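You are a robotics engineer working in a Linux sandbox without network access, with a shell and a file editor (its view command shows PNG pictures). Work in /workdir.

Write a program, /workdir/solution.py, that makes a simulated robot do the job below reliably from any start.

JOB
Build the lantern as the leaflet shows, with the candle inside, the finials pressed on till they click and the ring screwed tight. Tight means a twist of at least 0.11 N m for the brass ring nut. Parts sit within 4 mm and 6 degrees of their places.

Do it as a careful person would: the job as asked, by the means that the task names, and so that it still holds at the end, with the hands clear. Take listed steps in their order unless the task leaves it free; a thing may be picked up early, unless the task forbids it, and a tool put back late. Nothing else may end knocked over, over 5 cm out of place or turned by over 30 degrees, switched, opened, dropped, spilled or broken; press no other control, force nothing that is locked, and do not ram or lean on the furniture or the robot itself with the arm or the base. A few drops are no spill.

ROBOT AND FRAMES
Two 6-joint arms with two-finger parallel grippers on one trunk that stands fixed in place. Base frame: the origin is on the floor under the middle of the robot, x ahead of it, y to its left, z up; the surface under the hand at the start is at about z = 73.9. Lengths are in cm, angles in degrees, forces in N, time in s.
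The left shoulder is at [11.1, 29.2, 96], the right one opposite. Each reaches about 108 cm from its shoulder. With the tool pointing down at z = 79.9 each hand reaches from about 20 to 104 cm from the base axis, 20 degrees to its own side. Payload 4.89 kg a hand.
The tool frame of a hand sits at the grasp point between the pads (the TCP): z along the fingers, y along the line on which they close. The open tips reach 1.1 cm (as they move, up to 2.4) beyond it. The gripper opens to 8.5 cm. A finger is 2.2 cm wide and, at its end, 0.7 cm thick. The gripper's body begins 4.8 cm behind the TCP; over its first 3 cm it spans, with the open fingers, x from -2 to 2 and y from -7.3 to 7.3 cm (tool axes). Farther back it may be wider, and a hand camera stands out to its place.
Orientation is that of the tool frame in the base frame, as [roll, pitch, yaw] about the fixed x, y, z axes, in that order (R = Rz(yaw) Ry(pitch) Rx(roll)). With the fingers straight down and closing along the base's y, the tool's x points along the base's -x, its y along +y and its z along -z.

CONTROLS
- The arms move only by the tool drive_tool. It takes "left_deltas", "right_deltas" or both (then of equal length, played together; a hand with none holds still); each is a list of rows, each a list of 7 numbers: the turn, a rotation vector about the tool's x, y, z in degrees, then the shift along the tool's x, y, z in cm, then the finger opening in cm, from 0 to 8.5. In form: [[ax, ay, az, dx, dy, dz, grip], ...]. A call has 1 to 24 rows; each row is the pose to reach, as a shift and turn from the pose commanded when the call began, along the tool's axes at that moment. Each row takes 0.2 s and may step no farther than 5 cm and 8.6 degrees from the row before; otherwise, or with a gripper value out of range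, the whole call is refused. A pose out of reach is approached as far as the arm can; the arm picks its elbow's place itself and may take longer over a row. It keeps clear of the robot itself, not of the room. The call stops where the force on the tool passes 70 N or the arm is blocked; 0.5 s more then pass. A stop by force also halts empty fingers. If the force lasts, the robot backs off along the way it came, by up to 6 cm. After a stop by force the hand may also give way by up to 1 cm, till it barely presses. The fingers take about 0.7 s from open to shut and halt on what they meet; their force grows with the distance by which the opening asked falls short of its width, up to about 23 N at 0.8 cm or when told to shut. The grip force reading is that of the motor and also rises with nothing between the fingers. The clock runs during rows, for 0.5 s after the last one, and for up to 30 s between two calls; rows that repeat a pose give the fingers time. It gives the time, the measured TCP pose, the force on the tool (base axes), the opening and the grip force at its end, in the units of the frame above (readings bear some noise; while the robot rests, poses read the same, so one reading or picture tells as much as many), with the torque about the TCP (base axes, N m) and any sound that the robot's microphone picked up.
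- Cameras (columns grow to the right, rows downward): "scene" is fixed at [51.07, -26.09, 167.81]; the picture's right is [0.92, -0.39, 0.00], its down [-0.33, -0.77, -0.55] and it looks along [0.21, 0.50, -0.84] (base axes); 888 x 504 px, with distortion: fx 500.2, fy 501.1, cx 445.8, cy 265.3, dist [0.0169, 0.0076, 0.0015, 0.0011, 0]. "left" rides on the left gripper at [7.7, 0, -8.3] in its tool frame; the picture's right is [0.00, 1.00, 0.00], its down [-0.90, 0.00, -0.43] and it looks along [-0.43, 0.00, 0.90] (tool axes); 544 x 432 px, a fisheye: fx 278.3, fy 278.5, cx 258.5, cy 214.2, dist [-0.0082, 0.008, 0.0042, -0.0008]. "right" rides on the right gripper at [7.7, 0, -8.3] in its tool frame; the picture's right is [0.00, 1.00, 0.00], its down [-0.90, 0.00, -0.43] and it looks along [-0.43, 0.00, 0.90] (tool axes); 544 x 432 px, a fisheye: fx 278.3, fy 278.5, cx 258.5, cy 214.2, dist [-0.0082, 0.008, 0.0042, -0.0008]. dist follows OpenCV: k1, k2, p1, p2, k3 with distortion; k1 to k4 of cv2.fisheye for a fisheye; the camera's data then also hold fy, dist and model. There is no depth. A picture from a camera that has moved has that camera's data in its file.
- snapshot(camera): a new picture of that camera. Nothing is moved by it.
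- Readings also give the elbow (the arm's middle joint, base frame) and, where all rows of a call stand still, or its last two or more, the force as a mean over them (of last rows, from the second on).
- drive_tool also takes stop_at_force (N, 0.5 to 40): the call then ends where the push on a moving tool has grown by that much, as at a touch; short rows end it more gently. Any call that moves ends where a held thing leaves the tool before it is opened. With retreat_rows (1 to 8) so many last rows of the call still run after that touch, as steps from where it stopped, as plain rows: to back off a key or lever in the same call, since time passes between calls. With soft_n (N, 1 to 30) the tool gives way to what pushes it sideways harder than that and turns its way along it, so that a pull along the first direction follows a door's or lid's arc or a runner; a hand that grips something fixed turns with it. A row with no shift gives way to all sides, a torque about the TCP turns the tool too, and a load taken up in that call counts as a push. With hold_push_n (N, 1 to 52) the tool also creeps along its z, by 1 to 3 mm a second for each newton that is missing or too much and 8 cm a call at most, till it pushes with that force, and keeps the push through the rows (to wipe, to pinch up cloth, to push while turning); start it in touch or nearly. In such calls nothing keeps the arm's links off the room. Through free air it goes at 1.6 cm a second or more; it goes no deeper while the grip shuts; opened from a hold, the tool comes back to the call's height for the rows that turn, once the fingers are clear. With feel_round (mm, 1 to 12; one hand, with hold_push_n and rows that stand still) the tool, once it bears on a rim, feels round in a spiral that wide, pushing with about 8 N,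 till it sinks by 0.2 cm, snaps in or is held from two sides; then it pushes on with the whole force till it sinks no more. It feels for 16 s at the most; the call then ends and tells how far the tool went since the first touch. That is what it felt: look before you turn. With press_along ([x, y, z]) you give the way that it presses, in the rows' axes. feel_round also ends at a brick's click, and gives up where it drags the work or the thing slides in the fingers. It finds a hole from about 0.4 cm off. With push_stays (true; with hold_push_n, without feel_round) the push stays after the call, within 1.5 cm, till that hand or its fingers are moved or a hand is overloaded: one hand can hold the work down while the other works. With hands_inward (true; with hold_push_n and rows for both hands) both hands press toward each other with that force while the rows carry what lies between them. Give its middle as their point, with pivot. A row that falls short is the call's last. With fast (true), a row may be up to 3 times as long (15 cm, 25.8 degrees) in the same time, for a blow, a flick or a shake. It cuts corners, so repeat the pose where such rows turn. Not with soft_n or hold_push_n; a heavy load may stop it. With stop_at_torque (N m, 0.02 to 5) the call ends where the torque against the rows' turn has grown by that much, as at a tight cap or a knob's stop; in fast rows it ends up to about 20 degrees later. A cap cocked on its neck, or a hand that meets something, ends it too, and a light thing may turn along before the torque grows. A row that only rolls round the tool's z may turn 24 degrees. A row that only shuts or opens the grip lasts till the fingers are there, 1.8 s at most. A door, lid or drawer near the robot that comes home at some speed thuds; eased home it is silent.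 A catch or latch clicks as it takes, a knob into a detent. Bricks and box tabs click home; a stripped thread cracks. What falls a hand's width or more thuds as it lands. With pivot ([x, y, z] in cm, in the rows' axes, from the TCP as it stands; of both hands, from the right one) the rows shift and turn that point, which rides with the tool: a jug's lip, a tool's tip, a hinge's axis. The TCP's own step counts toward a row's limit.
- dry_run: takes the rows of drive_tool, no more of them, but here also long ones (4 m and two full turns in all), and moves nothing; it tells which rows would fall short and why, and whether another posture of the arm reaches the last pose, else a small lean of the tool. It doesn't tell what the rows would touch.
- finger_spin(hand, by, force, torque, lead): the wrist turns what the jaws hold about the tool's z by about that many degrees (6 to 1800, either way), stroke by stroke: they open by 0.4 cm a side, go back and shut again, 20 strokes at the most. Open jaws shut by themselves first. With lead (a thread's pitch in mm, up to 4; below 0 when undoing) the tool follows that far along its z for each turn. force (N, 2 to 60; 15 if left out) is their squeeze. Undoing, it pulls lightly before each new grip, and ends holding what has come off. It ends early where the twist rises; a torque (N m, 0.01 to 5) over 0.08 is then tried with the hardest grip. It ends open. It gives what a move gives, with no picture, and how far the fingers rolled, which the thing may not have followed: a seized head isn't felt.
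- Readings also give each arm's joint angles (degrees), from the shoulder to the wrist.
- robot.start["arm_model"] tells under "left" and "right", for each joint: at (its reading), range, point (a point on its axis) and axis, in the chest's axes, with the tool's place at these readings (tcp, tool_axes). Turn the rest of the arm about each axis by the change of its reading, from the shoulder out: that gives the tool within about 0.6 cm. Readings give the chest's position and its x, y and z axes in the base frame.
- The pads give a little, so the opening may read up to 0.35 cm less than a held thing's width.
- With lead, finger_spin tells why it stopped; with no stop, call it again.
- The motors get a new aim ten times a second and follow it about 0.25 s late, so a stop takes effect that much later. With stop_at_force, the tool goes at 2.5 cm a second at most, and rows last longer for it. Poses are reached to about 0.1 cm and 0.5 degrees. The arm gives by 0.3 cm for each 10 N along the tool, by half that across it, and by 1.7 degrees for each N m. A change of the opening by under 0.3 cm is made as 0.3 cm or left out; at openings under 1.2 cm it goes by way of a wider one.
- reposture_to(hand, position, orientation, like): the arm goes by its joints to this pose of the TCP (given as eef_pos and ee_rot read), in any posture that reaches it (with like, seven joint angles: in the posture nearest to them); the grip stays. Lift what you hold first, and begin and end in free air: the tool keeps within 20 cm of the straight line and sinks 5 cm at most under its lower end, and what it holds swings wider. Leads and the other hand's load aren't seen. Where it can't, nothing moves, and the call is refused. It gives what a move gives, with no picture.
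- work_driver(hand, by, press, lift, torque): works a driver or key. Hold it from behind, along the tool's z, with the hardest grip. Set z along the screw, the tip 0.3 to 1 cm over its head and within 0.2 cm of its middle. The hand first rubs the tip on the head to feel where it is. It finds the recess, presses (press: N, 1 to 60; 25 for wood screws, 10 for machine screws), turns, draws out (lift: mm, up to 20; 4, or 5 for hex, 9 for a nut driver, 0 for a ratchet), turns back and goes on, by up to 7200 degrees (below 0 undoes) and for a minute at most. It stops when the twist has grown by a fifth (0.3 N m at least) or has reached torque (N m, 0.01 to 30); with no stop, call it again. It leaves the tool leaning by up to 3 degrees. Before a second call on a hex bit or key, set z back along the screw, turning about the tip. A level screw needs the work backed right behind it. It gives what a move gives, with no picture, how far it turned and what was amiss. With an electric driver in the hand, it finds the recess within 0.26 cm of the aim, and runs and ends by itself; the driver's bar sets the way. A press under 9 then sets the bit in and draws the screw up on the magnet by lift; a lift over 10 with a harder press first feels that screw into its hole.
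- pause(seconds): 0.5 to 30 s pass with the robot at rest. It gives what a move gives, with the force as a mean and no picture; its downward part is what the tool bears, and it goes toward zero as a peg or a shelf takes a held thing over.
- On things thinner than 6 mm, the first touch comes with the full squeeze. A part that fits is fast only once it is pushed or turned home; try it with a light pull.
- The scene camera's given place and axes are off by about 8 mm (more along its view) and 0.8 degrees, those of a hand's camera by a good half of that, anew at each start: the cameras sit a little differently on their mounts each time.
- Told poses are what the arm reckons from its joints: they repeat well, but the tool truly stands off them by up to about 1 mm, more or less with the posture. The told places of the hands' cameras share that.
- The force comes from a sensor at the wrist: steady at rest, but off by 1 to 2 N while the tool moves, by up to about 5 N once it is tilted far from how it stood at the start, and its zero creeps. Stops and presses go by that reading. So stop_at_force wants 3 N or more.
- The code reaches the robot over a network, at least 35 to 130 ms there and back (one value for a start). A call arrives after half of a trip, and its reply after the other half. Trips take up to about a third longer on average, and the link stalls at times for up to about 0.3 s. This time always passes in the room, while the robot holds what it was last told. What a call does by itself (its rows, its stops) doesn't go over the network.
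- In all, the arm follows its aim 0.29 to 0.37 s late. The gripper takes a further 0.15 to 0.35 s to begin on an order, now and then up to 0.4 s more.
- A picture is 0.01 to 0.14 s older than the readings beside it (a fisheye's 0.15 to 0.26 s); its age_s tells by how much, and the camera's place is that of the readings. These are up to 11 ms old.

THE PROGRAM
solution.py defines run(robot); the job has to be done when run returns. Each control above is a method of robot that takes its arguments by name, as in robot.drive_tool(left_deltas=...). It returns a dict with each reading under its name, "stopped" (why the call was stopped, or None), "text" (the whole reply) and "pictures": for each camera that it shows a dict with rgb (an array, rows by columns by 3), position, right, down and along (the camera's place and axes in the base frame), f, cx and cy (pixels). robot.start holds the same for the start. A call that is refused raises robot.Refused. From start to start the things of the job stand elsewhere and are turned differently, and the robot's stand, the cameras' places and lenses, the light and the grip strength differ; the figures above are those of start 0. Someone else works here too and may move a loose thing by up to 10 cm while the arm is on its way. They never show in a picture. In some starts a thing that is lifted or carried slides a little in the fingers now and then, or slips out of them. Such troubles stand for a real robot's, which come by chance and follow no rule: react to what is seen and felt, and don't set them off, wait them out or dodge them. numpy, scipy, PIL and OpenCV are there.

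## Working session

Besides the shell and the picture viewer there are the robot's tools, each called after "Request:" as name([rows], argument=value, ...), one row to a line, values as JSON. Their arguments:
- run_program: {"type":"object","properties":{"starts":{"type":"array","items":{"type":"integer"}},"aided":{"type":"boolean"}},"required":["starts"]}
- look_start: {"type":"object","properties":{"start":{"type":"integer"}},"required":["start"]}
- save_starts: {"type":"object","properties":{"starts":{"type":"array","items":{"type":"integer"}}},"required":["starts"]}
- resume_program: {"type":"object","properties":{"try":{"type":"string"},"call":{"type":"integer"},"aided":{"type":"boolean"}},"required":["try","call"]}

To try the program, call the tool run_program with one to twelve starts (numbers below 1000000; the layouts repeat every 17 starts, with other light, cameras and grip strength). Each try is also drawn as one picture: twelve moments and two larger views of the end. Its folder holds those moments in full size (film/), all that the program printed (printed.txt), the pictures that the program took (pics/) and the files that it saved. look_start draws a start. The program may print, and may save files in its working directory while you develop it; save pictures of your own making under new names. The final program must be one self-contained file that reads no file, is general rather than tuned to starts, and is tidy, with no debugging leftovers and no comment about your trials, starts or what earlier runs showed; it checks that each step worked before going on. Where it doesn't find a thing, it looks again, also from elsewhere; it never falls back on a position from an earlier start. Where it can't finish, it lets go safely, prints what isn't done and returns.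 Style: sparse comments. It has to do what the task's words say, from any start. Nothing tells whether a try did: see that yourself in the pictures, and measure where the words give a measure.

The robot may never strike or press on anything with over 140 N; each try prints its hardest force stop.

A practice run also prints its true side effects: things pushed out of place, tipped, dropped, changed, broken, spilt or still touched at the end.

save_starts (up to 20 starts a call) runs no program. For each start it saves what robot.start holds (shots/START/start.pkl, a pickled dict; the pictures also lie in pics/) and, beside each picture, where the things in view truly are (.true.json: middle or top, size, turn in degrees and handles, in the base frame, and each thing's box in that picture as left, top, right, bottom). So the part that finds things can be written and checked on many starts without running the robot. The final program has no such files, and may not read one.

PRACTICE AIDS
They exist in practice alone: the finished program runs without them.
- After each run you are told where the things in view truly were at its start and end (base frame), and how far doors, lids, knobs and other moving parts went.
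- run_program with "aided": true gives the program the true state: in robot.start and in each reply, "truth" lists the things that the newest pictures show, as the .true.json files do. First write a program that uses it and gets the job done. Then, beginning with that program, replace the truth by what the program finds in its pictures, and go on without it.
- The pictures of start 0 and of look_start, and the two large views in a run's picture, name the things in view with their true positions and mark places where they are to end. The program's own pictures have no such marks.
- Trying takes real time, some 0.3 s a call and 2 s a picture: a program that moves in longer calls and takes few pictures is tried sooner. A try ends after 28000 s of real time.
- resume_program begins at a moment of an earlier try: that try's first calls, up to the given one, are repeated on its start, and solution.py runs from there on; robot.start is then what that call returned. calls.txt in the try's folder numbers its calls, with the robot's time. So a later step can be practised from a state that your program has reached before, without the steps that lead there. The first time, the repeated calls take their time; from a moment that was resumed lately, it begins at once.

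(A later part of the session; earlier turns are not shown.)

```bash
cd /workdir && sed -n 1075,1500p solution.py
```

```text
LENS = np.array([7.7, 0.0, -8.3])
LENS_BACK = np.array([0.0, 0.43, -0.9])  # from the fingers toward the wrist, in a hand camera's axes
OPEN_HAND = fingers(0, WIDE_OPEN).boxes
BERTH = 1.6  # kept from things while travelling
ELBOW_ROOM = 4.5  # kept from the other arm besides


def leanings(tilts, around, yaws):
    """Tool orientations that lean from straight down."""
    ways = [(tilt, way) for tilt in tilts for way in (range(0, 360, around) if tilt else [0])]
    return np.vstack([turn(z=way) @ turn(y=tilt) @ turns(2, np.arange(0.0, 360, yaws) - way) @ DOWN
                      for tilt, way in ways])


LEANINGS = leanings((0, 15, 30, 45, 60), 30, 30)


def aimed(orientations, point, target):
    """The tool poses that bring a point of the tool to the target."""
    poses = orientations.copy()
    poses[..., :3, 3] = target - orientations[..., :3, :3] @ point
    return poses


def effort(a, b):
    """Roughly the seconds that a move between two postures takes."""
    return norm((a - b) / [16, 22, 36, 60, 38, 40])


class Blocked(Failed):
    """The arm has no way to a pose."""


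class Space:
    """Where one hand may go."""

    def __init__(self, hand, table, clutter, loaded=False):
        self.hand, self.table, self.floor, self.loaded = hand, table, table.height + 0.06, loaded
        self.close = table.boxes(-1.0) + clutter.at(np.eye(4), 0.1)
        self.wide = table.boxes(BERTH) + clutter.at(np.eye(4), BERTH)

    def room(self, q, carried, wide=False):
        """Clearance for a stack of postures; carried are the boxes of fingers and load in the tool's frame."""
        room, good = np.full(len(q), -9.0), np.flatnonzero(~np.isnan(q[:, 0]))
        for part in np.array_split(good, len(good) // 400 + 1) if len(good) else ():
            body, own = arm_boxes(self.hand, q[part])
            body = body + carried.at(tool_at(self.hand, q[part]))
            lowest = (body.poses[..., 2, 3] - (abs(body.poses[..., 2, :3]) * body.halves).sum(-1) - body.pads).min(1)
            clear = body.clearance(self.wide if wide else self.close, 1.0)
            room[part] = np.where(lowest > self.floor, np.minimum(own, clear), np.minimum(clear, -1))
        return room

    def best(self, q, cost, carried, wide=True):
        """Indices of the free postures, the cheapest first."""
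        order = np.argsort(cost)[:np.isfinite(cost).sum()]
        for first in range(0, len(order), 60):
            part = order[first:first + 60]
            yield from part[self.room(q[part], carried, wide) >= 0]

    def raised(self, q):
        """Postures above this one, with a load also farther in over the table; drawn back where out of reach."""
        tools = [tool_at(self.hand, q)]
        if self.loaded and (room := 18 - self.table.inset(tools[0][:3, 3])) > 3:
            tools.append(shift(*room * self.table.pose[:3, 0]) @ tools[0])
        for tool, height in itertools.product(tools, (3, 6, 10, 14, 19, 24, 30)):
            back = unit((MIRROR[self.hand][:3, :3] @ SHOULDER - tool[:3, 3]) * [1, 1, 0])
            tries = joints_for(self.hand, np.array([shift(*UP * height + back * d) @ tool for d in range(0, 24, 2)]))
            yield from tries[abs(tries[:, 5] - q[5]) < 60][:1]

    def tolls(self, nodes):
        """Costs of the moves between postures, greater for climbing and where a load would fall off the table."""
        climb = tool_at(self.hand, nodes)[:, 2, 3]
        climb = np.maximum(climb - climb[:2].max(), 0) ** 2 / 100
        cost = effort(nodes[:, None], nodes) + 0.4
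        if self.loaded:
            passed = tool_at(self.hand, np.linspace(nodes[:, None], nodes, 7)[1::2])
            cost *= 1 + 20 * self.table.hazard(passed[..., :3, 3]).mean(0)
        return cost + climb[:, None] + climb

    def route(self, start, goal, carried, slack=0.3):
        """Postures that lead to the goal, using up more of the berth only where there is no other way."""
        ends = np.array([start, goal])
        tight, places = self.room(ends, carried, True), tool_at(self.hand, ends)[:, :3, 3]

        def free(a, b):
            q = np.linspace(a, b, 3 + int(14 * effort(a, b)))
            away = norm(tool_at(self.hand, q)[:, None, :3, 3] - places)
            return (self.room(q, carried, True) > np.minimum(tight + 0.15 * away - 0.3, -slack).min(1)).all()

        nodes = [start, goal, *self.raised(start), *self.raised(goal)]
        chance, known = np.random.default_rng(0), {}
        for extra in (0, 10, 20, 40, 60):
            for share, height in chance.random((extra, 2)):
                q = start + share * (goal - start)
                aloft = [q[0], 15, 85, 110, 90, q[5]] + chance.uniform(-1, 1, 6) * [20, 25, 20, 30, 30, 15]
                q = np.clip(q + np.sqrt(height) * (aloft - q), JOINT_LOW + 3, JOINT_HIGH - 3)
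                if self.room(q[None], carried, True)[0] > 0:
                    nodes.append(q)
            cost = self.tolls(np.array(nodes))
            while True:
                for (i, j), passable in known.items():
                    cost[i, j] = cost[j, i] = cost[i, j] * passable
                before = dijkstra(cost, indices=1, return_predecessors=True)[1]
                if before[0] < 0:
                    break
                path = [0]
                while path[-1] != 1:
                    path.append(before[path[-1]])
                legs = [leg for leg in zip(path, path[1:]) if leg not in known]
                if all(known.setdefault((i, j), free(nodes[i], nodes[j])) for i, j in legs):
                    return [nodes[i] for i in path]
        if slack < 1:
            return self.route(start, goal, carried, slack=1.1)
        raise Blocked(f"no free way for the {self.hand} arm")


class Hold:
    """Grips at one place of a part: tool poses in its frame, tilted about the line on which the fingers close.

    A pad entry tells where the place lies on the pads: off their middle, and behind their ends."""

    def __init__(self, kind, place, yaws, width, opening, tilts, pads, cost=0.0, seats=True):
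        self.width, self.opening, self.seats = width, opening, seats
        self.boxes = fingers(width, opening).boxes
        grips = list(itertools.product(yaws, tilts, pads + [(-off, depth) for off, depth in pads if off]))
        poses = np.array([place @ turn(z=yaw) @ DOWN @ turn(y=tilt) @ shift(off, 0, depth - fingertip(width))
                          for yaw, tilt, (off, depth) in grips])
        costs = np.array([cost + 0.4 / min(depth, 1.1 - abs(off)) + 0.2 / depth for _, _, (off, depth) in grips])
        palm = HAND_BODY + Boxes.around([block(2.0, 7.3, (-9.3, -4.8))], 0.3)
        free = palm.at(poses).clearance(kind.shape.boxes) > 0
        free &= [fingers(width + 0.7, opening).distance(apply(inv(T), kind.shape.corners)).min() > 0 for T in poses]
        self.poses, self.costs = poses[free], costs[free]


def fan(limit, step):
    return np.arange(-limit, limit + 1, step)


def lying(kind, height):
    """A level frame on the axis of a lying part, its y across it."""
    return placed(inv(kind.rests[1]) @ turn(z=90), UP * height)


SIDES = (0, 90, 180, 270)
ASKEW, MORE_ASKEW = (-25, 25, 155, 205), (-55, 55, 125, 235)
HOLDS = {
    BASE: [Hold(BASE, shift(0, -3.96, 1.85), (0, 180), 4.5, 6.2, fan(30, 10), [(0, 0.6), (0.5, 0.4)])],
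    CANDLE: [Hold(CANDLE, shift(z=2.8), [0], 3.8, 5.8, fan(75, 15), [(0, 1.1), (0.2, 0.7)])],
    POST: [Hold(POST, shift(z=11), SIDES, 2.2, 3.8, fan(90, 10), [(0, 1.6), (0, 0.9), (0.4, 0.6)]),
           *[Hold(POST, shift(z=z), SIDES, 2.2, 3.8, fan(150, 15), [(0, 0.8)], 1, False) for z in (2.4, 5.3, 8.2)],
           Hold(POST, shift(z=13.7), SIDES, 0.8, 1.8, fan(105, 15), [(0, 0.7)], 2, False),
           Hold(POST, shift(z=0.1), SIDES, 1.2, 2.2, fan(180, 15), [(0, 0.7)], 2, False)],
    PANEL: [Hold(PANEL, shift(z=8.9), [0], 0.6, 2.2, fan(40, 8), [(0, 1.5), (0, 0.8)]),
            *[Hold(PANEL, shift(2.4, 0, z), (0, 180), 0.6, 2.2, fan(180, 20), [(0, 0.8)], 1, False)
              for z in (1.5, 5.5, 9)],
            *[Hold(PANEL, shift(z=z), [90], 7.4, 8.5, fan(140, 10), [(0, 0.8), (0, 0.22), (0.9, 0.13)], 1, False)
              for z in (2, 4.5, 7, 9.5)]],
    FRAME: [Hold(FRAME, shift(0, 4.46, 0.5), (0, 180), 3.1, 5.0, fan(24, 8), [(0, 0.38), (0.4, 0.28), (0.7, 0.22)])],
    FINIAL: [Hold(FINIAL, shift(z=1.25), [0], 2.1, 3.4, fan(136, 8), [(0, 0.85), (0.3, 0.6), (0.33, 0.48)]),
             Hold(FINIAL, lying(FINIAL, 1.15), ASKEW, 2.3, 3.6, fan(48, 12), [(0, 0.9), (0.6, 0.6)], 1, False),
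             Hold(FINIAL, lying(FINIAL, 1.15), MORE_ASKEW, 2.5, 3.8, fan(48, 12), [(0, 0.9), (0.6, 0.6)], 4, False)],
    ROOF: [Hold(ROOF, shift(z=4.4), [0], 2.4, 4.4, fan(30, 10), [(0, 0.7)]),
           Hold(ROOF, shift(z=4.4), [0], 2.4, 4.4, fan(96, 8), [(0.4, 0.7), (0.5, 0.35)], 1),
           *[Hold(ROOF, shift(x, 0, 0.95), [0], 6.8, 8.5, fan(150, 15), [(0, 0.8), (0.5, 0.6)], 1, False)
             for x in (-1, 1)]],
    RING: [Hold(RING, shift(z=3.6), [0], 0.55, 3.0, [0], [(0, 1.6)]),
           Hold(RING, lying(RING, 0.1), (0, 180), 2.3, 4.4, fan(45, 9), [(0, 0.9), (0, 0.42), (0.15, 0.55)], 0, False),
           Hold(RING, lying(RING, 0.1), ASKEW, 2.3, 3.6, fan(45, 9), [(0.15, 0.55), (0.6, 0.7)], 2, False)],
}
LANTERN = Boxes.around([block(7.2, 7.2, (0, 2.4)), block(6, 6, (0, 17))])
HOVER = 5.0
STANDING_DROP = 1.4  # the fingers reach below the ring's foot while they stand it up
Move = collections.namedtuple("Move", "cost part hand hold grip goal seats", defaults=[None] * 5)


def strain(q):
    """A cost for postures near the ends of the joints' ranges."""
    slack = np.minimum(q - JOINT_LOW, JOINT_HIGH - q) / [10, 10, 16, 15, 25, 15]
    return np.nan_to_num((np.maximum(1 - slack, 0) ** 2).sum(-1) * 2, nan=np.inf)


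class Stop:
    """A pose of a part on its way, with the cost and the best twin for each grip of each hand there."""

    def __init__(self, spaces, kind, pose, seat=False):
        self.pose, part, lift = pose, Thing(kind, pose), kind.fit + 2.5 if seat else HOVER
        self.grips, costs, twins = [], [], []
        for space, hold in itertools.product(spaces, HOLDS[kind]):
            tools = pose @ kind.twins @ hold.poses[:, None]
            lean, skew = angle(tools[..., :3, 2], -UP), abs(tools[..., 2, 1])
            usable = (lean < 105) & (skew < (0.8 if part.tilted else 0.3)) & (hold.seats or not seat)
            camera_under = np.maximum(-tools[..., 2, 0], 0) ** 2
            cost = np.where(usable, lean / 40 + 8 * skew + 13 * seat * camera_under, np.inf)
            way = [shift(z=height) @ tools for height in (0, lift, *np.arange(1.5, lift - 1, 2.5))]
            for count, poses in enumerate(way + [part.backed(tools, back) for back in (2, HOVER) if part.tilted]):
                live = np.isfinite(cost)
                q = joints_for(space.hand, poses[live])
                room = space.room(q, hold.boxes)
                cost[live] += np.where(room > (0 if seat else -0.5), (room < 0) * (2 - 10 * room), np.inf)
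                if count < 2:
                    cost[live] += strain(q) / 2 + np.maximum(1 - room, 0) ** 2
            self.grips += [(space.hand, hold, grip) for grip in hold.poses]
            costs.append(cost.min(1) + hold.costs / 2)
            twins.append(kind.twins[cost.argmin(1)])
        self.costs, self.twins = np.hstack(costs), np.vstack(twins)


class Bench:
    """What stands where on the table, and how to get a part from one place to another."""

    def __init__(self, table, things, home=None):
        self.table, self.things, self.built, self.shunned = table, things, [], []
        self.home = home or {hand: self.home_of(hand) for hand in HANDS}

    def home_of(self, hand):
        """The posture in which an arm waits while the other one works."""
        q = np.array([[pan, -12, 112, 100, 90, 0] for pan in range(-15, 50, 5)], float)
        return q[arm_boxes(hand, q)[0].clearance(self.table.boxes() + self.clutter(), 4.0).argmax()]

    def space(self, hand, but):
        """Where a hand may work: not at or just under the waiting arm."""
        waiting = whole_arm(OTHER[hand], self.home[OTHER[hand]], OPEN_HAND, ELBOW_ROOM + 1)
        return Space(hand, self.table, self.clutter(but) + waiting + waiting.at(shift(z=-8)))

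    def all(self, *kinds):
        return [thing for thing in self.things if thing.kind in kinds]

    def loose(self, *kinds):
        return [thing for thing in self.all(*kinds) if thing not in self.built]

    @property
    def base(self):
        return self.all(BASE)[0]

    def missing(self):
        return [kind for kind in (BASE, *STEPS) if len(self.all(kind)) < max(len(kind.seats), 1)]

    def near(self, place, reach, but=None):
        return [thing for thing in self.things if thing is not but and thing.distance(place) < reach]

    def groups(self):
        """The base and the racks, each with what it holds."""
        def holds(rack, part):
            return part.kind is RACKS[rack.kind] and gap(rack.pose @ rack.kind.seats, part.pose)[0].min() < 1

        racks = [[rack] + [part for part in self.loose(*STEPS) if holds(rack, part)] for rack in self.all(*RACKS)]
        return [[self.base, *self.built], *racks]

    def free_slots(self, kind, but=None):
        slots = [rack.pose @ slot for rack in self.all(*RACKS) if RACKS[rack.kind] is kind for slot in rack.kind.seats]
        parts = [part for part in self.all(kind) if part is not but]
        return [slot for slot in slots if all(gap(slot, part.pose)[0] > 2 for part in parts)]

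    def clutter(self, *but):
        """The room that things take; before they are found, all the room that they might."""
        x, y = self.table.half
        if len(self.things) <= len(but):
            return Boxes.around([block(x, y, (0, 17)), block((35 - x, x), y, (0, 27))]).at(self.table.pose)
        return functools.reduce(Boxes.__add__, [thing.boxes for thing in self.things if thing not in but])

    def seats(self, kind):
        """The empty seats for a kind, the farthest first."""
        empty = [seat for seat in kind.seats
                 if all(gap(self.base.pose @ seat, part.pose)[0] > 2 for part in self.built if part.kind is kind)]
        return sorted(empty, key=lambda seat: -(self.base.pose @ seat)[0, 3])

    def step(self):
        """The kind of part that is due."""
        return next((kind for kind in STEPS if self.seats(kind)), None)

    def strike(self, thing):
        self.things = [other for other in self.things if other is not thing]
        self.built = [other for other in self.built if other is not thing]

    def free_places(self, part, poses_at, avoid=None):
        """Batches of poses about roomy places on the table within easy reach, the best first."""
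        places, shape = self.table.grid(2.0), part.kind.shape
        fixed = self.clutter(part) + LANTERN.at(self.base.pose if avoid is None else avoid, 4)
        size = np.ptp(shape.corners, axis=0).max() * 0.6
        room = Boxes.around([block(0, 0, (0, 20))], size).at(places).clearance(fixed, 12.0)
        inset, reach = self.table.inset(places[:, :3, 3]) - size, np.array([span(hand, places) for hand in HANDS])
        cost = sum(12 / np.clip(spare, 2, 12) + 2 * np.maximum(2 - spare, 0) for spare in (room, inset))
        cost += np.maximum(reach.min(0) - 78, 0) / 3 + np.maximum(reach.min(0) - 84, 0)
        cost += Boxes.around([block(0, 0, 0)]).at(places).clearance(self.table.walls(), 35.0) / -6
        cost += 10 * self.table.hazard(places[:, :3, 3] + 10 * UP)
        for _ in range(2):
            poses = []
            for stretch in np.maximum(reach.max(0) - 84, 0) / 3, gap(places, part.pose)[0] / 15:
                best = np.argmin(cost + stretch)
                cost[gap(places, places[best])[0] < 7] = np.inf
                poses += poses_at(part, places[best])
            yield [pose for pose in poses if shape.boxes.at(pose[None]).clearance(fixed) > 0
                   and self.table.inset(apply(pose, shape.corners)).min() > 2]

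    def layovers(self, part):
        """Batches of poses in which a part can be put down to take it anew."""
        ways = QUARTERS if part.kind is POST else AS_IS
        yield [slot @ way for slot in self.free_slots(part.kind, part) for way in ways]
        yield from self.free_places(part, set_down)

    def dislike(self, hand, hold, grip):
        """A cost for a grip that is like those that have gone wrong."""
        return sum(3.0 for move in self.shunned if move.hand == hand and move.hold is hold
                   and gap(move.part.kind.twins @ grip, move.grip)[1].min() < 16)

    def plan(self, part, goals, seat=False, direct=False):
        """The first move on the cheapest way of a part to one of the goals."""
        if not goals:
            return Move(np.inf, part)
        spaces = [self.space(hand, part) for hand in HANDS]
        stops = [Stop(spaces, part.kind, part.pose)] + [Stop(spaces, part.kind, goal, seat) for goal in goals]
        extra = [self.dislike(*grip) for grip in stops[0].grips]
        for tried, batch in enumerate(itertools.chain([[]], [] if direct else self.layovers(part))):
            stops += [Stop(spaces, part.kind, pose) for pose in batch]
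            costs = np.array([stop.costs for stop in stops])
            legs = costs[:, None] + costs + extra + 3
            places = np.array([stop.pose[:2, 3] for stop in stops])
            left = norm(places - places[1])
            detours = (norm(places[:, None] - places) + left - left[:, None]) / 20
            total, before = dijkstra(legs.min(-1) + detours, indices=0, return_predecessors=True)
            end = 1 + total[1:len(goals) + 1].argmin()
            if total[end] < 11 + 4 * tried or np.isinf(costs[0].min() + costs[1:len(goals) + 1].min()):
                break
        cost = total[end]
        while before[end] > 0:
            end = before[end]
        way = legs[0, end].argmin()
        (hand, hold, grip), twin = stops[0].grips[way], stops[0].twins[way]
        goal = stops[end].pose @ stops[end].twins[way] @ inv(twin)
        return Move(cost, part, hand, hold, twin @ grip, goal, seat and end <= len(goals))

    def next_move(self, kind):
        """The next move toward filling a seat of this kind; parts that have strayed from their rack go first."""
        racked = sum(self.groups(), [])
        for stray in (True, False):
            parts = [part for part in self.loose(kind) if stray != (part in racked)]
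            for seat in self.seats(kind):
                goals = [shift(z=kind.proud) @ self.base.pose @ seat]
                for part in sorted(parts, key=lambda part: self.plan(part, goals, True, direct=True).cost):
                    if np.isfinite((move := self.plan(part, goals, True)).cost):
                        return move
            for part in [part for part in parts if part.tilted and not part.level(self.table)]:
                if np.isfinite((move := self.plan(part, sum(self.free_places(part, as_it_is), []))).cost):
                    return move
        raise Failed(f"no {kind.name} is found that can be brought to its place")

    def in_the_way(self, site):
        """Parts that could not be taken with the lantern at the site."""
        def shut_in(part):
            spaces = [Space(hand, self.table, LANTERN.at(site, 0.7)) for hand in HANDS]
            return (part.boxes.at(AS_IS).clearance(LANTERN.at(site)) < min(gap(site, self.base.pose)[0], 1.5)
                    or Stop(spaces, part.kind, part.pose).costs.min() > 3)

        return [part for part in self.loose(CANDLE, FRAME, FINIAL, ROOF, RING)
                if gap(site, part.pose)[0] < 24 and shut_in(part)]

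    def next_clearing(self, site):
        """The next move toward having the base at the site with room around it, if any is left."""
        for part in self.in_the_way(site):
            return self.plan(part, sum(self.free_places(part, set_down, site), []))
        if gap(site, self.base.pose)[0] > 1:
            return self.plan(self.base, [site])

    def rehearse(self, site):
        """The cost of the whole job with the base at the site."""
        model = Bench(self.table, [Thing(thing.kind, thing.pose) for thing in self.things], self.home)
        cost = 40 * self.table.hazard(site[:3, 3] + 20 * UP)
        while cost < 70 and (move := model.next_clearing(site)):
            cost, move.part.pose = cost + move.cost + 4, move.goal
        for kind in STEPS:
            for seat in model.seats(kind)[:len(model.loose(kind))]:
                goal, part = model.base.pose @ seat, max(model.loose(kind), key=lambda part: part.pose[0, 3])
                cost, part.pose = cost + min(model.plan(part, [shift(z=kind.proud) @ goal], True).cost, 60), goal
                model.built.append(part)
        return cost

    def best_site(self):
        sites = (self.table.grid(2.0)[:, None] @ turns(2, np.arange(0, 90, 22.5))).reshape(-1, 4, 4)
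        corners = sites[:, None, :3, :3] @ block(7.2, 7.2, 0)[..., None] + sites[:, None, :3, 3:]
        sites = sites[self.table.inset(corners[..., 0]).min(1) > 3]
        cost = 20 * self.table.hazard(sites[:, :3, 3] + 20 * UP)
        for kind, easy in ((PANEL, 80), (POST, 84)):
            for part in self.loose(kind):
                cost += (np.maximum(span(min(HANDS, key=lambda hand: span(hand, part.pose)), sites) - easy, 0) / 5) ** 2
        for thing in self.things:
            room = LANTERN.at(sites).clearance(thing.boxes, 8.0)
            if thing.kind in (LEAFLET, *RACKS):
                cost += np.where(room > 2, 12 / np.maximum(room, 2), np.inf)
            elif thing.kind is not BASE:
                cost += 5 * (room < 1.5) + (8 - np.maximum(room, 0)) / 4
        trials = [self.base.pose]
        for _ in range(4):
            trials.append(sites[cost.argmin()])
            distance, swing = gap(sites, trials[-1])
            cost += 20 * np.exp(-(distance / 7) ** 2) * (abs(wrap(swing, 90)) < 30)
        return min(trials, key=self.rehearse)


def span(hand, poses):
    return norm((poses[..., :3, 3] - MIRROR[hand][:3, :3] @ SHOULDER)[..., :2])


def resting(kind, rest, place):
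    """Poses in which a thing rests about a place on the table."""
    yaws = np.arange(0, 360 if rest else 360 / len(kind.twins), 45.0 if rest or kind is RING else 30.0)
    return list(place @ turns(2, yaws) @ shift(*-apply(kind.rests[rest], kind.shape.centre)[:2]) @ kind.rests[rest])


def set_down(part, place):
    """Poses in which a part may be put down: standing, or lying if it does now."""
    kind = part.kind
    poses = [] if kind in RACKS.values() else resting(kind, 0, place @ shift(z=STANDING_DROP * (kind is RING)))
    for rest in range(1, len(kind.rests) if part.pose[2, 2] < 0.8 else 0):
        if rest == 1 or kind is POST:
            poses += resting(kind, rest, place)
    return poses


def as_it_is(part, place):
    """Poses in which a part touches the table at a place, tilted as it is now."""
    pose = shift(*-part.centre[:2], -part.ridges[:, 2].min()) @ part.pose
    return list(place @ turns(2, np.arange(0.0, 360, 45)) @ pose)


# ---------------------------------------------------------------- finding things
```

```bash
cd /workdir && sed -n 1500,1785p solution.py
```

```text
# ---------------------------------------------------------------- finding things

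class Lost(Failed):
    """A thing is not where it was."""


class Scout(Arms):
    """Moves the arms about and keeps track of what is on the table."""

    def __init__(self, robot):
        super().__init__(robot)
        self.mounts = collections.defaultdict(Mount)
        self.load, self.grooved = {}, set()
        self.take_up(Table([self.view(*item) for item in robot.start["pictures"].items()], TABLE_HEIGHT), [], doubt=12)

    def take_up(self, table, things, doubt=0.0):
        """Works at this table from now on. Its walls are at least as far off as the arms stand out."""
        table.doubt = max(min(self.body(hand).at(AS_IS).clearance(table.walls(3), doubt)[0] for hand in HANDS), 0)
        self.bench, self.parked = Bench(table, things), set()

    def view(self, camera, picture):
        if camera in HANDS:
            return View(picture, self.mounts[camera], self.tool(camera), self.width(camera))
        view = View(picture, self.mounts[camera])
        for hand in HANDS:
            body = self.body(hand)
            for pose, half, pad in zip(body.poses, body.halves, body.pads):
                view.mark(view.open_area, apply(pose, block(*half + pad)), 0)
        return view

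    def snap(self, hand):
        return self.view(hand, self.robot.snapshot(camera=hand)["pictures"][hand])

    def body(self, hand, pad=0.0):
        return whole_arm(hand, self.joints(hand), self.carried(hand), pad)

    def carried(self, hand):
        width = round(self.width(hand), 1)
        if move := self.load.get(hand):
            return fingers(width, width).boxes + move.part.kind.shape.boxes.at(inv(move.grip), 0.6)
        return fingers(width, self.grip[hand]).boxes

    def space(self, hand):
        clutter = self.bench.clutter(*[move.part for move in self.load.values()])
        return Space(hand, self.bench.table, clutter + self.body(OTHER[hand], ELBOW_ROOM), hand in self.load)

    def travel(self, hand, q, rest=0):
        if np.isnan(q).any():
            raise Blocked(f"the {hand} arm does not reach")
        self.parked.discard(hand)
        self.follow(hand, self.space(hand).route(self.joints(hand), q, self.carried(hand)), rest)

    def park(self, hand):
        """Takes an arm out of the other one's way, if it has a way there."""
        if hand not in self.parked:
            with contextlib.suppress(Blocked):
                self.travel(hand, self.bench.home[hand])
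                self.parked.add(hand)

    def go(self, hand, pose):
        self.park(OTHER[hand])
        self.travel(hand, joints_for(hand, pose), rest=1)

    def look(self, target, distance, earlier=(), hands=HANDS, novelty=3.0, upright=18.0):
        """A list with a view of the target, unlike the earlier ones, if a hand can take one."""
        sight = unit([-0.15, 0, 1])
        poses = aimed(LEANINGS, LENS + distance * sight, target)
        cost = (angle(poses[:, :3, :3] @ sight, -UP) / upright) ** 2
        cost[poses[:, 2, 3] < self.bench.table.height + 14] = np.inf
        for view in earlier:
            cost += novelty * (np.exp(-(gap(poses, view.tool)[1] / 45) ** 2)
                               + np.exp(-(angle(poses[:, 2, :3], view.tool[2, :3]) / 25) ** 2) / 2)
        empty = [hand for hand in hands if hand not in self.load]
        for hand in sorted(empty, key=lambda h: span(h, shift(*target)) + 12 * (h in self.parked)):
            self.park(OTHER[hand])
            q = joints_for(hand, poses)
            free = self.space(hand).best(q, cost + effort(q, self.joints(hand)) + strain(q), OPEN_HAND)
            for best in itertools.islice(free, 3):
                with contextlib.suppress(Blocked):
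                    self.travel(hand, q[best], rest=1)
                    if self.grip[hand] < WIDE_OPEN:
                        self.jaws(hand, WIDE_OPEN)
                    return [self.snap(hand)]
        return []

    def circle(self, target, distance, count, **how):
        views = []
        for _ in range(count):
            views += self.look(target, distance, views, novelty=5, **how)
        return views

    def sweep(self, earlier=()):
        """Views of the whole table, each hand taking its own side."""
        table, views = self.bench.table, []
        stations = (14, -3), (36, -3), (36, -1), (14, -1), (14, 1), (36, 1), (36, 3), (14, 3)
        for hand, (depth, side) in itertools.product(HANDS[::-1], stations):
            place = table.pose @ shift(depth - table.half[0], 0.24 * side * table.half[1])
            if hand == min(HANDS, key=lambda h: span(h, place)):
                views += self.look(place[:3, 3], 40, [*earlier, *views[-3:]], [hand], novelty=2)
        return views

    def survey(self):
        """Finds the large things, and by them the table's height and how the cameras sit; then the rest."""
        views = []
        for _ in range(3):
            views += self.sweep(views)
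            table, groups = find_large(views)
            self.take_up(table, [], doubt=2)
            if len(groups) == len(LARGE):
                break
        marks = [group[0].pose for group in groups if group[0].kind in (BASE, FRAME, POST_RACK)] or [table.pose]
        for hand in HANDS:
            mark = min(marks, key=lambda pose: span(hand, pose))
            views += self.circle(mark[:3, 3] + 2 * UP, 28.5, 4, hands=[hand])
        table, groups = find_large(views)
        if all(group[0].kind is not BASE for group in groups):
            raise Failed("the base is not in sight")
        things = calibrate(views, table, groups, [self.mounts[hand] for hand in HANDS])
        self.take_up(Table(views, table.height), things)
        self.search(views)

    def search(self, views, kinds=STEPS):
        """Takes stock from these views, and looks further while a thing of these kinds is missing."""
        def missing():
            return [kind for kind in self.bench.missing() if kind in kinds]

        doubtful, known = [], list(self.bench.things)
        for widely in (False, True):
            if widely and missing():
                views = self.sweep()
                track(self.bench, views)
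            chart = find_resting(self.bench, views, close=False)
            for kind in missing():
                traces = Traces(views, self.bench.table, self.bench.things, kind)
                for place in [*traces.places(), *chart.blind_spots()[:4 * widely]]:
                    if kind in missing():
                        doubtful += find_near(self.bench, self.circle(place, 28, 5, upright=28), kind)
                        strike_gone(self.bench, views, kind)
        for merit, thing in sorted(doubtful, key=lambda pair: -pair[0]):
            if merit > 0.33 and thing.kind in missing():
                self.bench.things.append(thing)
                strike_gone(self.bench, views, thing.kind)
        for part in self.bench.loose(CANDLE, POST):
            if part.upset and part not in known:
                self.find_ends(part)
        self.find_grooves(views)

    def review(self):
        """Takes stock of all the loose parts anew."""
        views = self.sweep()
        track(self.bench, views)
        for thing in self.bench.loose(*STEPS):
            self.bench.strike(thing)
        self.search(views)

    def find_ends(self, part):
        """Tells which way round a fallen candle or post lies."""
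        views, others = self.circle(part.centre, 26, 3, upright=24), self.bench.near(part.centre, 15, part)
        guesses = Thing(part.kind, part.pose), Thing(part.kind, part.pose @ REVERSED[part.kind])
        for guess in guesses:
            fit(views, [guess], [sliding(guess)], others, (6, 4, 3, 2))
        if ends_sign(views, guesses[1], others) > ends_sign(views, guesses[0], others):
            part.pose = guesses[1].pose

    def find_grooves(self, views):
        """Tells how the posts are turned; one that is set in the wrong way round counts as loose."""
        for post in [post for post in self.bench.all(POST) if post not in self.grooved]:
            close = []
            for _ in range(8):
                votes = groove_votes(views + close, post, self.bench.near(post.centre, 15, post))
                if np.diff(np.sort(votes))[-1] > 1.9:
                    break
                close += self.look(apply(post.pose, [0, 0, 9]), 27, close, novelty=8, upright=45)
            post.pose, views = post.pose @ QUARTERS[votes.argmax()], views + close
            if not post.tilted:
                self.grooved.add(post)
            if votes.argmax() and post in self.bench.built:
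                self.bench.built.remove(post)


def find_large(views):
    """The table and, roughly, the large things on it, each with the parts that it holds."""
    table = Table(views, TABLE_HEIGHT)
    chart, groups = Chart(views, table), []
    for kind in LARGE:
        for thing in chart.guesses(kind)[:1]:
            chart.explain(thing)
            groups.append([thing] + [Thing(RACKS[kind], thing.pose @ slot) for slot in kind.seats if kind in RACKS])
    return table, groups


def calibrate(views, table, groups, mounts):
    things = sum(groups, [])
    marks = [thing for thing in things if thing.kind is not LEAFLET]
    plays = [sliding(*group) for group in groups] + [Play([mount], [0.6] * 6, np.eye(4)) for mount in mounts]
    plays.append(Play(things + [table], [0, 0, 2, 0, 0, 0], np.eye(4)))
    fit(views, marks, plays, things, (16, 14, 12, 10, 8, 6, 4, 4), rough=True)
    for thing in things:
        if thing.kind is LEAFLET:
            fit(views, [thing], [sliding(thing)], things, (12, 8, 6, 4), rough=True)
        if thing.kind is BASE:
            turn_to_fit(views, [thing], things)
    fit(views, marks, plays, things, (3, 2, 2, 2))
    return things


def turn_to_fit(views, group, others):
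    """Gives a group the quarter turn about its first thing that suits the views best."""
    quarter, merits = group[0].pose @ QUARTERS[1] @ inv(group[0].pose), []
    for count in range(8):
        if count < 4:
            merits.append(support([Edges(view, thing, others) for view in views for thing in group]))
        elif count - 4 == np.argmax(merits):
            return
        for thing in group:
            thing.pose = quarter @ thing.pose


def track(bench, views):
    """Follows the lantern and the racks, and strikes out the parts that the views show to be gone."""
    for group in bench.groups():
        first, others = group[0], [thing for thing in bench.things if thing not in group]
        spot = Spot(views, first.centre, others)
        if spot.shows_gone(first):
            for guess in Chart(views, bench.table, others).guesses(first.kind)[:1]:
                for thing in group[::-1]:
                    thing.pose = guess.pose @ inv(first.pose) @ thing.pose
                fit(spot.views, [first], [sliding(*group)], bench.things, (12, 8, 6, 4), rough=True)
                turn_to_fit(spot.views, group, bench.things)
        if len(spot.views) > 1:
            fit(spot.views, group, [sliding(*group)], bench.things, (8, 6, 4, 3), rough=True)
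            fit(spot.views, group, [sliding(*group)], bench.things, (3, 2))
    strike_gone(bench, views, *STEPS)


def strike_gone(bench, views, *kinds):
    for thing in bench.all(*kinds):
        if Spot(views, thing.centre, [other for other in bench.things if other is not thing]).shows_gone(thing):
            bench.strike(thing)


def find_resting(bench, views, close):
    """Enters the missing things that rest on the table, in their racks or in their seats."""
    for kind in bench.missing():
        seats = [bench.base.pose @ seat for seat in bench.seats(kind) if kind is bench.step() is not RING]
        for count, slot in enumerate(seats + bench.free_slots(kind)):
            thing = Thing(kind, slot)
            spot = Spot(views, thing.centre, bench.things)
            merit = spot.rate(thing, Play([thing], [0.2, 0.2, 0, 2, 2, 3], slot), (3, 2))
            if merit > 0.55 and kind in bench.missing() and (len(spot.views) > 1 or count >= len(seats)):
                bench.things.append(thing)
                if count < len(seats):
                    thing.pose = slot
                    bench.built.append(thing)
    chart, tried = Chart(views, bench.table, bench.things), []
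    while bench.missing() and (patches := [patch for patch in chart.patches() if patch[0] not in tried]):
        tried += [window for window, _ in patches]
        found = [Spot(views, middle + UP, bench.things).identify(chart, window, bench.missing())
                 for window, middle in patches]
        for merit, thing in sorted(found, key=lambda pair: -pair[0]):
            likely = thing and merit > (0.48 if close else 0.52 + thing.upset) + 0.045 * min(thing.kind.shape.radius, 6)
            if likely and thing.kind in bench.missing():
                bench.things.append(thing)
                chart.explain(thing)
    return chart


def find_near(bench, views, kind):
    """Enters a missing thing from close views, however it lies; gives the finds too doubtful for that, with merits."""
    find_resting(bench, views, close=kind in ROUND)
    if kind not in bench.missing():
        return []
    traces = Traces(views, bench.table, bench.things, kind)
    found = sorted(map(traces.best, traces.places()), key=lambda pair: -pair[0])
    for _, thing in found:
        if kind is FRAME and thing.pose[2, 2] < 0:
            thing.pose = thing.pose @ REVERSED[FRAME]
        thing.level(bench.table)
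    if found and found[0][0] > 0.45:
        bench.things.append(found.pop(0)[1])
    elif kind not in ROUND:
        find_resting(bench, views, close=True)
    return found


# ---------------------------------------------------------------- building
```

```bash
cd /workdir && sed -n 1785,2209p solution.py
```

```text
# ---------------------------------------------------------------- building

BEARERS = {FRAME: POST, FINIAL: FRAME, ROOF: FRAME, RING: ROOF}
# Offsets along and across the line on which the fingers close; across it a part can slide and swing.
PECKS = [(side * along, side * across, 0) for along, across in (
    (0, 0), (0, 0.15), (0.15, 0), (0, 0.3), (0, 0.45), (0.2, 0.2), (0.2, -0.2), (0, 0.6), (0, 0.75), (0.3, 0), (0, 0.9))
    for side in (1, -1)]
# A panel finds its grooves one corner after the other, then sways to shake itself in.
THREADING = [shift(x, y, z) @ turn(y=tilt) for x, y, z, tilt in (
    (0, 0, 1, 6), (-0.45, 0, 0.8, 6), (-0.45, 0, 0.4, 6), (-0.45, 0, 0, 6), (-0.45, 0, 0, 6), (0, 0, 0, 6),
    (0.45, 0, 0, 6), (0.45, 0, 0, 6), (0.45, 0, -0.4, 3), (0.45, 0, -0.8, 0), (0, 0, -1, 0), (0, 0.2, -1, 0),
    (0, 0.45, -1, 0), (0, 0.45, -1, 0), (0, 0.15, -1, 0), (0, -0.15, -1, 0), (0, -0.45, -1, 0), (0, -0.45, -1, 0),
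    (0, 0, -1, 0), (0, 0, -1.5, 0))]
TIGHT = 0.21  # N m
PITCH = 1.2  # mm


class Builder(Scout):
    def __init__(self, robot):
        super().__init__(robot)
        self.origin = self.grasp = None
        self.hang = None  # how far under the tool the held part was felt to end
        self.fastened, self.pressed = [], []

    def check_group(self, view, group):
        """Measures the lantern or a rack with all that it holds."""
        play, others = Play(group, [0.5, 0.5, 0.05, 0, 0, 3]), self.bench.near(group[0].centre, 20)
        if max(fit([view], [thing for thing in group if thing in others], [play], others, (8, 5, 3, 2))) < 0.5:
            raise Lost(f"the {group[0].kind.name} is not where it was")

    def check_place(self, view, part):
        """Measures a loose part from close by."""
        spot = Spot([view], part.centre, self.bench.near(part.centre, 15, part))
        racks = [group for group in self.bench.groups() if part in group[1:]]
        if racks:
            self.check_group(view, racks[0])
            fit([view], [part], [Play([part], [0.15, 0.15, 0, 0.5, 0.5, 4], part.pose)], spot.others)
            merit = 1
        else:
            place = shift(*part.centre[:2], self.bench.table.height)
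            rivals = [pose for rest in range(3) for pose in resting(FINIAL, rest, place)] if part.kind is FINIAL else []
            guesses = [Thing(part.kind, pose) for pose in [part.pose] + rivals]
            merits = [spot.settle(guess) - 0.06 * (guess is not guesses[0]) - 0.08 * guess.upset for guess in guesses]
            merit, part.pose = max(merits), guesses[np.argmax(merits)].pose
        if merit < 0.3 or spot.shows_gone(part):
            raise Lost(f"the {part.kind.name} is not where it was")

    def check_grip(self, view, hand):
        """Measures how the part sits in the fingers, where it may have slid."""
        move, tool = self.load[hand], view.tool
        part, long = move.part, move.part.kind in RACKS.values()
        part.pose = tool @ inv(self.grasp) @ self.origin
        ways, steps = -np.array([self.grasp[2, :3], tool[2, :3]]), np.arange(-0.5, 2.8 if long else 1.5, 0.1)
        slides = itertools.product(steps, steps if angle(*ways) > 20 else [0])
        if self.hang is not None:
            part.pose = shift(z=tool[2, 3] - self.hang - part.pose[2, 3]) @ part.pose
            ways[0], slides = np.cross(ways[1], [0, 1, 0]), itertools.product(np.arange(-1.5, 1.5, 0.1), [0])
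        elif part.kind is POST and self.width(hand) < move.hold.width - 1.2:  # caught by its pin
            part.pose = part.pose @ shift(z=apply(inv(part.pose) @ tool, 1.8 * UP)[2] - 13.4)
        others = self.bench.near(part.centre, 10, part)
        if part.kind is PANEL and len(ahead := part.ridges[apply(inv(tool), part.ridges)[:, 0] > 1.8]):
            view.mark(view.open_area, ahead[::3], 1)
            fit([view], [part], [Play([part], [0, 0.06, 0, 0.5, 0, 0.5], tool)], others, (4, 3))
        edges, centred = Edges(view, part, others), inv(tool) @ part.pose
        if long:
            edges.keep_moving(ways @ tool[:3, :3].T)

        def merit(slide):
            part.pose = tool @ shift(*slide @ ways) @ centred
            return support([edges]) - 0.1 * min(abs(slide).sum(), 1)

        merit(max(np.array(list(slides)), key=merit))
        swivel = [5, 5, 5] if part.kind is FINIAL else [0.5, 1.0, 0.5]
        play = Play([part], [0.1, 0.06, 0.1] + swivel, tool @ shift(z=1.8))
        if fit([view], [part], [play], others, (3, 2, 2) if part.kind is POST else (6, 4, 3, 2))[0] < 0.1:
            raise Failed(f"the {part.kind.name} sits askew in the fingers")
        self.load[hand] = move._replace(grip=inv(part.pose) @ tool)

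    def check_seat(self, view, seat):
        """Measures the lantern or rack and, by the parts that bear it, a seat in it."""
        x, y, _ = seat.pose[:3, 3]
        group = min(self.bench.groups(), key=lambda group: group[0].distance([x, y, group[0].centre[2]]))
        self.check_group(view, group + [seat])
        under = [part for part in group if norm((part.centre - seat.centre)[:2]) < 7]
        if bearers := [part for part in under if part.kind is BEARERS.get(seat.kind)]:
            play = Play(bearers + [seat], [0.07, 0.07, 0, 0, 0, 0.7])
            fit([view], bearers, [play], self.bench.near(seat.centre, 20), (3, 2))

    def feel_grip(self, view, hand, mouth):
        """A picture leaves open how far off a held part is; setting it on the rim of its seat tells."""
        move = self.load[hand]
        target, depth = mouth @ move.grip @ shift(y=0.65), min(move.part.kind.fit - 0.2, 1.3)
        self.approach(hand, shift(z=1.0) @ target)
        if self.lower(hand, target, depth, 0.22, 4) > 0.1 - depth:
            self.hang = self.tool(hand)[2, 3] - mouth[2, 3]
            self.check_grip(view, hand)
        else:
            self.rise(hand, depth + 1)

    def holds(self, hand):
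        return hand in self.load and self.width(hand) > 0.3

    def rise(self, hand, height):
        """Goes straight up, gently at first, as far as the arm reaches."""
        poses = np.array([shift(z=z) @ self.tool(hand) for z in height * np.linspace(0, 1, 3 + int(height))[1:] ** 1.5])
        if len(poses := poses[np.isfinite(joints_for(hand, poses, leeway=6)[:, 0])]):
            self.drive(hand, poses)

    def approach(self, hand, pose):
        """Goes to a pose near by, moving across only at the greater of the two heights."""
        tool = self.tool(hand)
        climb = shift(z=pose[2, 3] - tool[2, 3])
        corner = max(climb @ tool, inv(climb) @ pose, key=lambda T: T[2, 3])
        self.drive(hand, [*between(tool, corner, 1, 8), corner, *between(corner, pose, 1, 8)], rest=1, stop_at_force=6)

    def lower(self, hand, target, depth, step, force):
        """Goes down toward a depth under the target till something bears; tells how far above the target that is."""
        self.line(hand, shift(z=-depth) @ target, step, stop_at_force=force)
        return self.tool(hand)[2, 3] - target[2, 3]

    def let_go(self, hand, opening, height=HOVER):
        self.jaws(hand, opening)
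        self.load.pop(hand, None)
        self.rise(hand, height)

    def pick(self, move):
        """Takes the part, unless it lies so differently that the move has to be planned anew."""
        hand, part, hold = move.hand, move.part, move.hold
        self.grip[hand] = hold.opening
        for _ in range(4):
            planned = part.pose @ move.grip
            self.go(hand, part.backed(planned, HOVER))
            self.check_place(self.snap(hand), part)
            grasp = part.pose @ move.grip
            distance, swing = gap(planned, grasp)
            if distance < 0.5 and swing < 5:
                break
            q = joints_for(hand, np.array([grasp, shift(z=HOVER) @ grasp]))
            if swing > 40 or self.bench.space(hand, part).room(q, hold.boxes).min() < 0:
                return False
        self.line(hand, part.backed(grasp, HOVER - 1))
        self.line(hand, grasp, 0.5, rest=1, stop_at_force=6)
        leeway = 0.2 + min(hold.width / 6, 0.35)
        if gap(self.tool(hand), grasp)[0] > 0.3 or abs(self.jaws(hand, 0) - hold.width) > leeway:
            self.let_go(hand, hold.opening)
            raise Failed(f"the fingers missed the {part.kind.name}")
        self.load[hand], self.origin, self.grasp, self.hang = move, part.pose, grasp, None
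        self.rise(hand, HOVER)
        return True

    def put(self, move):
        hand, part, kind = move.hand, move.part, move.part.kind
        if move.seats and kind is RING:
            move = move._replace(goal=wound_back(hand, move.goal @ move.grip) @ inv(move.grip))
        self.go(hand, shift(z=kind.fit + 2.5 if move.seats else HOVER) @ move.goal @ move.grip)
        if not self.holds(hand):
            raise Dropped(f"the {kind.name} slipped out of the fingers")
        if move.seats:
            self.insert(move, kind.fit - kind.proud)
            part.pose = shift(z=-kind.proud) @ part.pose
            if kind is RING:
                self.screw(hand, part)
        elif any(gap(slot, move.goal)[0] < 1 for slot in self.bench.free_slots(kind, part)):
            self.insert(move, 2.0 if kind is PANEL else kind.fit)
        else:
            aloft = move.goal[2, 3] > self.bench.table.height + 1 and move.goal[2, 2] > 0.9
            drop = STANDING_DROP * (kind is RING and aloft)
            self.lower(hand, move.goal @ move.grip, drop + 0.3, 0.3, 4)
            part.pose = shift(z=-drop) @ move.goal
        self.let_go(hand, move.hold.opening, max(7, part.ridges[:, 2].max() + 3.5 - self.tool(hand)[2, 3]))
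        if part.tilted and not part.level(self.bench.table):
            self.recover(move)
        if move.seats:
            if part not in self.fastened and not self.stays(hand, part):
                raise Lost(f"the {kind.name} has not stayed in its seat")
            self.bench.built.append(part)
        if not part.tilted:
            self.find_grooves([])

    def insert(self, move, entry):
        """Lowers the held part into a seat, trying around it where the part catches."""
        hand, kind = move.hand, move.part.kind
        seat, (overshoot, lead_in) = Thing(kind, move.goal), (0.1, 0.12) if kind is FINIAL else (0.3, 0.45)
        threading = kind is PANEL and move.seats
        for count, offset in enumerate(apply(turn(z=bearing(move.grip[:3, 1])), PECKS) / (3 if threading else 1)):
            view = self.snap(hand)
            self.check_grip(view, hand)
            self.check_seat(view, seat)
            unsure = count or kind.proud or gap(self.load[hand].grip, move.grip)[0] > 0.6
            if unsure and self.hang is None and kind is not PANEL:
                self.feel_grip(view, hand, shift(z=entry) @ seat.pose)
            aim, grip = seat.pose @ shift(*offset), self.load[hand].grip
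            if kind is RING and gap(grip, move.grip)[0] > 0.9:
                raise Failed("the ring has slid too far in the fingers to be turned")
            self.approach(hand, aim @ shift(z=entry + 0.9 + threading) @ grip)
            if threading and not self.thread(hand, aim @ shift(z=entry)):
                self.rise(hand, 2.5)
                continue
            short = self.lower(hand, aim @ grip, overshoot, 0.5 if threading else 0.22, 4)
            for force in (7, 10):
                if 0.2 < short < entry - lead_in:
                    short = self.lower(hand, aim @ grip, overshoot, 0.5, force)
            if short < min(max(entry - 0.45, 0.25), entry - 0.25, 0.9):
                move.part.pose = aim
                return
            if short > entry + 0.3:
                self.hang = None
            self.rise(hand, max(entry + 1.5 - short, 1.5))
        raise Failed(f"the {kind.name} does not go in")

    def thread(self, hand, mouth):
        """Starts the held panel in its grooves, leaning it the way that suits the arm; tells whether it went freely."""
        ways = [mouth @ T @ THREADING @ T @ self.load[hand].grip for T in HALVES]
        way = min(ways, key=lambda poses: np.minimum(strain(joints_for(hand, poses)), 20).sum())
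        return not self.drive(hand, way, stop_at_force=4)

    def stays(self, hand, part):
        """Whether the part is seen in its seat, from where the hand is or else from around it."""
        others = self.bench.near(part.centre, 10, part)
        return (seated([self.snap(hand)], part, others)
                or seated(self.circle(part.centre, 26, 3, upright=35), part, others))

    def roll(self, hand, degrees, step, **options):
        steps = np.linspace(0, degrees, 2 + int(abs(degrees) / step))
        return self.drive(hand, self.tool(hand) @ turns(2, np.r_[steps[1] / 3, steps[1:]]), **options)

    def screw(self, hand, ring):
        """Runs the held ring down its stud in half turns, pressing so that the lantern stays put."""
        start, slack = self.tool(hand), self.read(hand, "torque")[2]

        def rolled():
            return (turn_of(inv(start) @ self.tool(hand))[2] + 20) % 360 - 20

        def gets_tight():
            self.roll(hand, 2, 1, rest=2, hold_push_n=14)
            return self.read(hand, "torque")[2] - slack > TIGHT

        for strokes in range(50):
            if rolled() > 175:
                regrip = placed(start @ turn(z=rolled() - 180), np.r_[start[:2, 3], self.tool(hand)[2, 3]])
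                self.jaws(hand, 5.0)
                self.roll(hand, -180, 22)
                self.line(hand, regrip)
                slack = self.read(hand, "torque")[2]
                if abs(self.jaws(hand, 0) - self.load[hand].hold.width) > 0.3:
                    raise Lost("the ring has come off its stud")
            elif self.roll(hand, 180 - rolled(), 9, hold_push_n=10, stop_at_torque=0.07):
                if any(gets_tight() for _ in range(25)):
                    break
        else:
            raise Failed("the ring does not get tight")
        if strokes < 8:
            self.call("finger_spin", hand=hand, by=-1080, lead=-PITCH)
            raise Failed("the ring went on askew")
        self.roll(hand, -4, 1, hold_push_n=3)  # back to the middle of the roof's play
        ring.pose = ring.pose @ turn(z=-rolled())
        self.fastened.append(ring)

    def touch(self, part, points, depth):
        """Sets a finger's end on one of these points of a part; gives the hand and how far above the point it stops."""
        ways, end = leanings((0, 8, 16), 30, 15), [0, 0.35, fingertip(0)]
        poses = np.vstack([aimed(ways, end, point) for point in apply(part.pose, points)])
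        options, lean = [], angle(poses[:, :3, 2], -UP)
        for hand in HANDS:
            q, above = joints_for(hand, poses), joints_for(hand, shift(z=3) @ poses)
            cost = effort(above, self.joints(hand)) + strain(above) + lean + 3 * (hand in self.parked)
            best = self.bench.space(hand, part).best(q, cost, fingers(0, 0).boxes)
            options += [(cost[k], hand, k) for k in itertools.islice(best, 1)]
        if not options:
            raise Failed(f"the {part.kind.name} can't be reached from above")
        _, hand, best = min(options)
        self.grip[hand], self.heard, aim = 0, "", Thing(part.kind, poses[best])
        self.go(hand, shift(z=3) @ aim.pose)
        self.check_seat(self.snap(hand), aim)
        self.line(hand, shift(z=1.5) @ aim.pose)
        return hand, self.lower(hand, aim.pose, depth, 0.2, 5)

    def feel_height(self):
        """Touches the base, since the pictures can't quite tell a higher table from cameras that sit lower."""
        bench = self.bench
        hand, level = self.touch(bench.base, four([0, 4.1, 2.4]), 0.9)
        error = apply(self.tool(hand), fingers(0, 0).corners)[:, 2].min() - bench.table.height - 2.4
        self.rise(hand, 3)
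        if abs(level) < 0.7:
            for thing in (bench.table, *bench.things):
                thing.pose = shift(z=error) @ thing.pose
            for mount in self.mounts.values():
                mount.pose = shift(*error * LENS_BACK) @ mount.pose

    def press(self, finial):
        """Pushes a finial home with the end of a finger."""
        hand, level = self.touch(finial, [[0, 0, 2.7]], 0.4)
        home = self.tool(hand)[2, 3] - level - 0.15
        for force in (15, 26, 38, 50) if level < 0.75 else ():
            if "snap" not in self.heard:
                self.drive(hand, [self.tool(hand)], rest=5, hold_push_n=force)
        borne = abs(self.tool(hand)[2, 3] - home) < 0.25
        self.rise(hand, 3)
        if "snap" not in self.heard and not (borne and finial in self.pressed):
            self.pressed.append(finial)
            if not self.stays(hand, finial):
                self.bench.strike(finial)
            raise Failed("a finial did not click")
        self.fastened.append(finial)

    def transfer(self, move):
        if np.isinf(move.cost):
            raise Failed(f"no grip reaches the {move.part.kind.name}")
        place = move.part.centre
        try:
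            if self.pick(move):
                self.put(move)
        except Failed as trouble:
            print(f"Setback: {trouble}.")
            self.bench.shunned.append(move)
            if self.load or not isinstance(trouble, Blocked):
                self.recover(move)
            gone = all(norm(part.centre - place) > 1 for part in self.bench.all(move.part.kind))
            if gone and isinstance(trouble, (Lost, Dropped)):
                self.bench.shunned.pop()  # the grip was not to blame

    def recover(self, move):
        """Frees the hand and looks at what has changed."""
        hand, bench = move.hand, self.bench
        if self.holds(hand):
            with contextlib.suppress(Dropped):
                self.put_back(hand)
        place = move.part.centre
        if hand in self.load:
            place = self.tool(hand)[:3, 3]
            self.let_go(hand, move.hold.opening, 8)
        views = self.circle(np.r_[place[:2], bench.table.height + 2], 36, 4, upright=24)
        if move.part is not bench.base:
            bench.strike(move.part)
        track(bench, views)
        self.search(views, [move.part.kind, bench.step()])

    def put_back(self, hand):
        move = self.load[hand]
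        self.rise(hand, 3)
        grip = move.grip if self.bench.free_slots(move.part.kind) else inv(self.origin) @ self.grasp
        self.put(move._replace(goal=self.origin, grip=grip, seats=False))

    def free_hands(self):
        for hand in HANDS:
            if self.holds(hand):
                with contextlib.suppress(Failed):
                    self.put_back(hand)
            if self.holds(hand):
                with contextlib.suppress(Failed):
                    self.lower(hand, self.tool(hand), self.tool(hand)[2, 3] - self.bench.table.height, 0.4, 4)
            if hand in self.load:
                self.let_go(hand, self.load[hand].hold.opening, 8)

    def undone(self):
        tasks = [f"{len(self.bench.seats(kind))} x {kind.name} to place" for kind in STEPS if self.bench.seats(kind)]
        return tasks + [f"a {part.kind.name} to fasten" for part in self.unfastened()]

    def unfastened(self):
        return [part for part in self.bench.built if part.kind.proud and part not in self.fastened]

    def advance(self, site):
        """Does the next thing that is left to do."""
        bench = self.bench
        if self.unfastened():
            self.press(self.unfastened()[0])
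        elif not bench.built and (move := bench.next_clearing(site)):
            self.transfer(move)
        else:
            self.transfer(bench.next_move(bench.step()))

    def inspect(self):
        """The parts of the finished lantern that don't look right."""
        top = [part for part in self.bench.built if part.kind in BEARERS]
        views = self.circle(top[0].centre, 28, 3, upright=35)
        return [f"the {part.kind.name} to set right" for part in top if not seated(views, part, self.bench.built)]

    def build(self):
        self.survey()
        site, patience, take_stock = self.bench.base.pose, 130, self.feel_height
        while self.undone() and patience > 0:
            patience -= 1
            try:
                if take_stock:
                    take_stock()
                    site, take_stock = site if self.bench.built else self.bench.best_site(), None
                else:
                    self.advance(site)
            except (Failed, ValueError) as trouble:
                print(f"Setback: {trouble}.")
                patience, take_stock = patience - 15, self.review
                self.free_hands()
        return self.undone() or self.inspect()

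    def withdraw(self):
        with contextlib.suppress(Failed):
            self.free_hands()
        for hand in HANDS:
            with contextlib.suppress(Failed):
                self.park(hand)


def seated(views, part, others):
    probe = Thing(part.kind, part.pose)
    merit, = fit(views, [probe], [Play([probe], [0.15, 0.15, 0.15, 1, 1, 3])], others, (5, 3, 2))
    distance, swing = gap(probe.pose, part.pose)
    return merit > 0.4 and distance < 0.45 and swing < 8


def wound_back(hand, tool):
    """The tool rolled back so far that the wrist has more than a half turn ahead."""
    rolls = tool @ turns(2, np.arange(0.0, 360, 5))
    q = joints_for(hand, rolls)[:, 5]
    return rolls[np.nanargmin(abs(q * np.sign(np.nanmedian(np.diff(q))) + 110))]


def run(robot):
    with contextlib.ExitStack() as at_end:
        try:
            builder = Builder(robot)
            at_end.callback(builder.withdraw)
            left = builder.build()
        except (Failed, ValueError) as trouble:
            left = [f"the lantern to build and check ({trouble})"]
    print(f"Not done: {', '.join(left)}." if left else "The lantern is built.")
```

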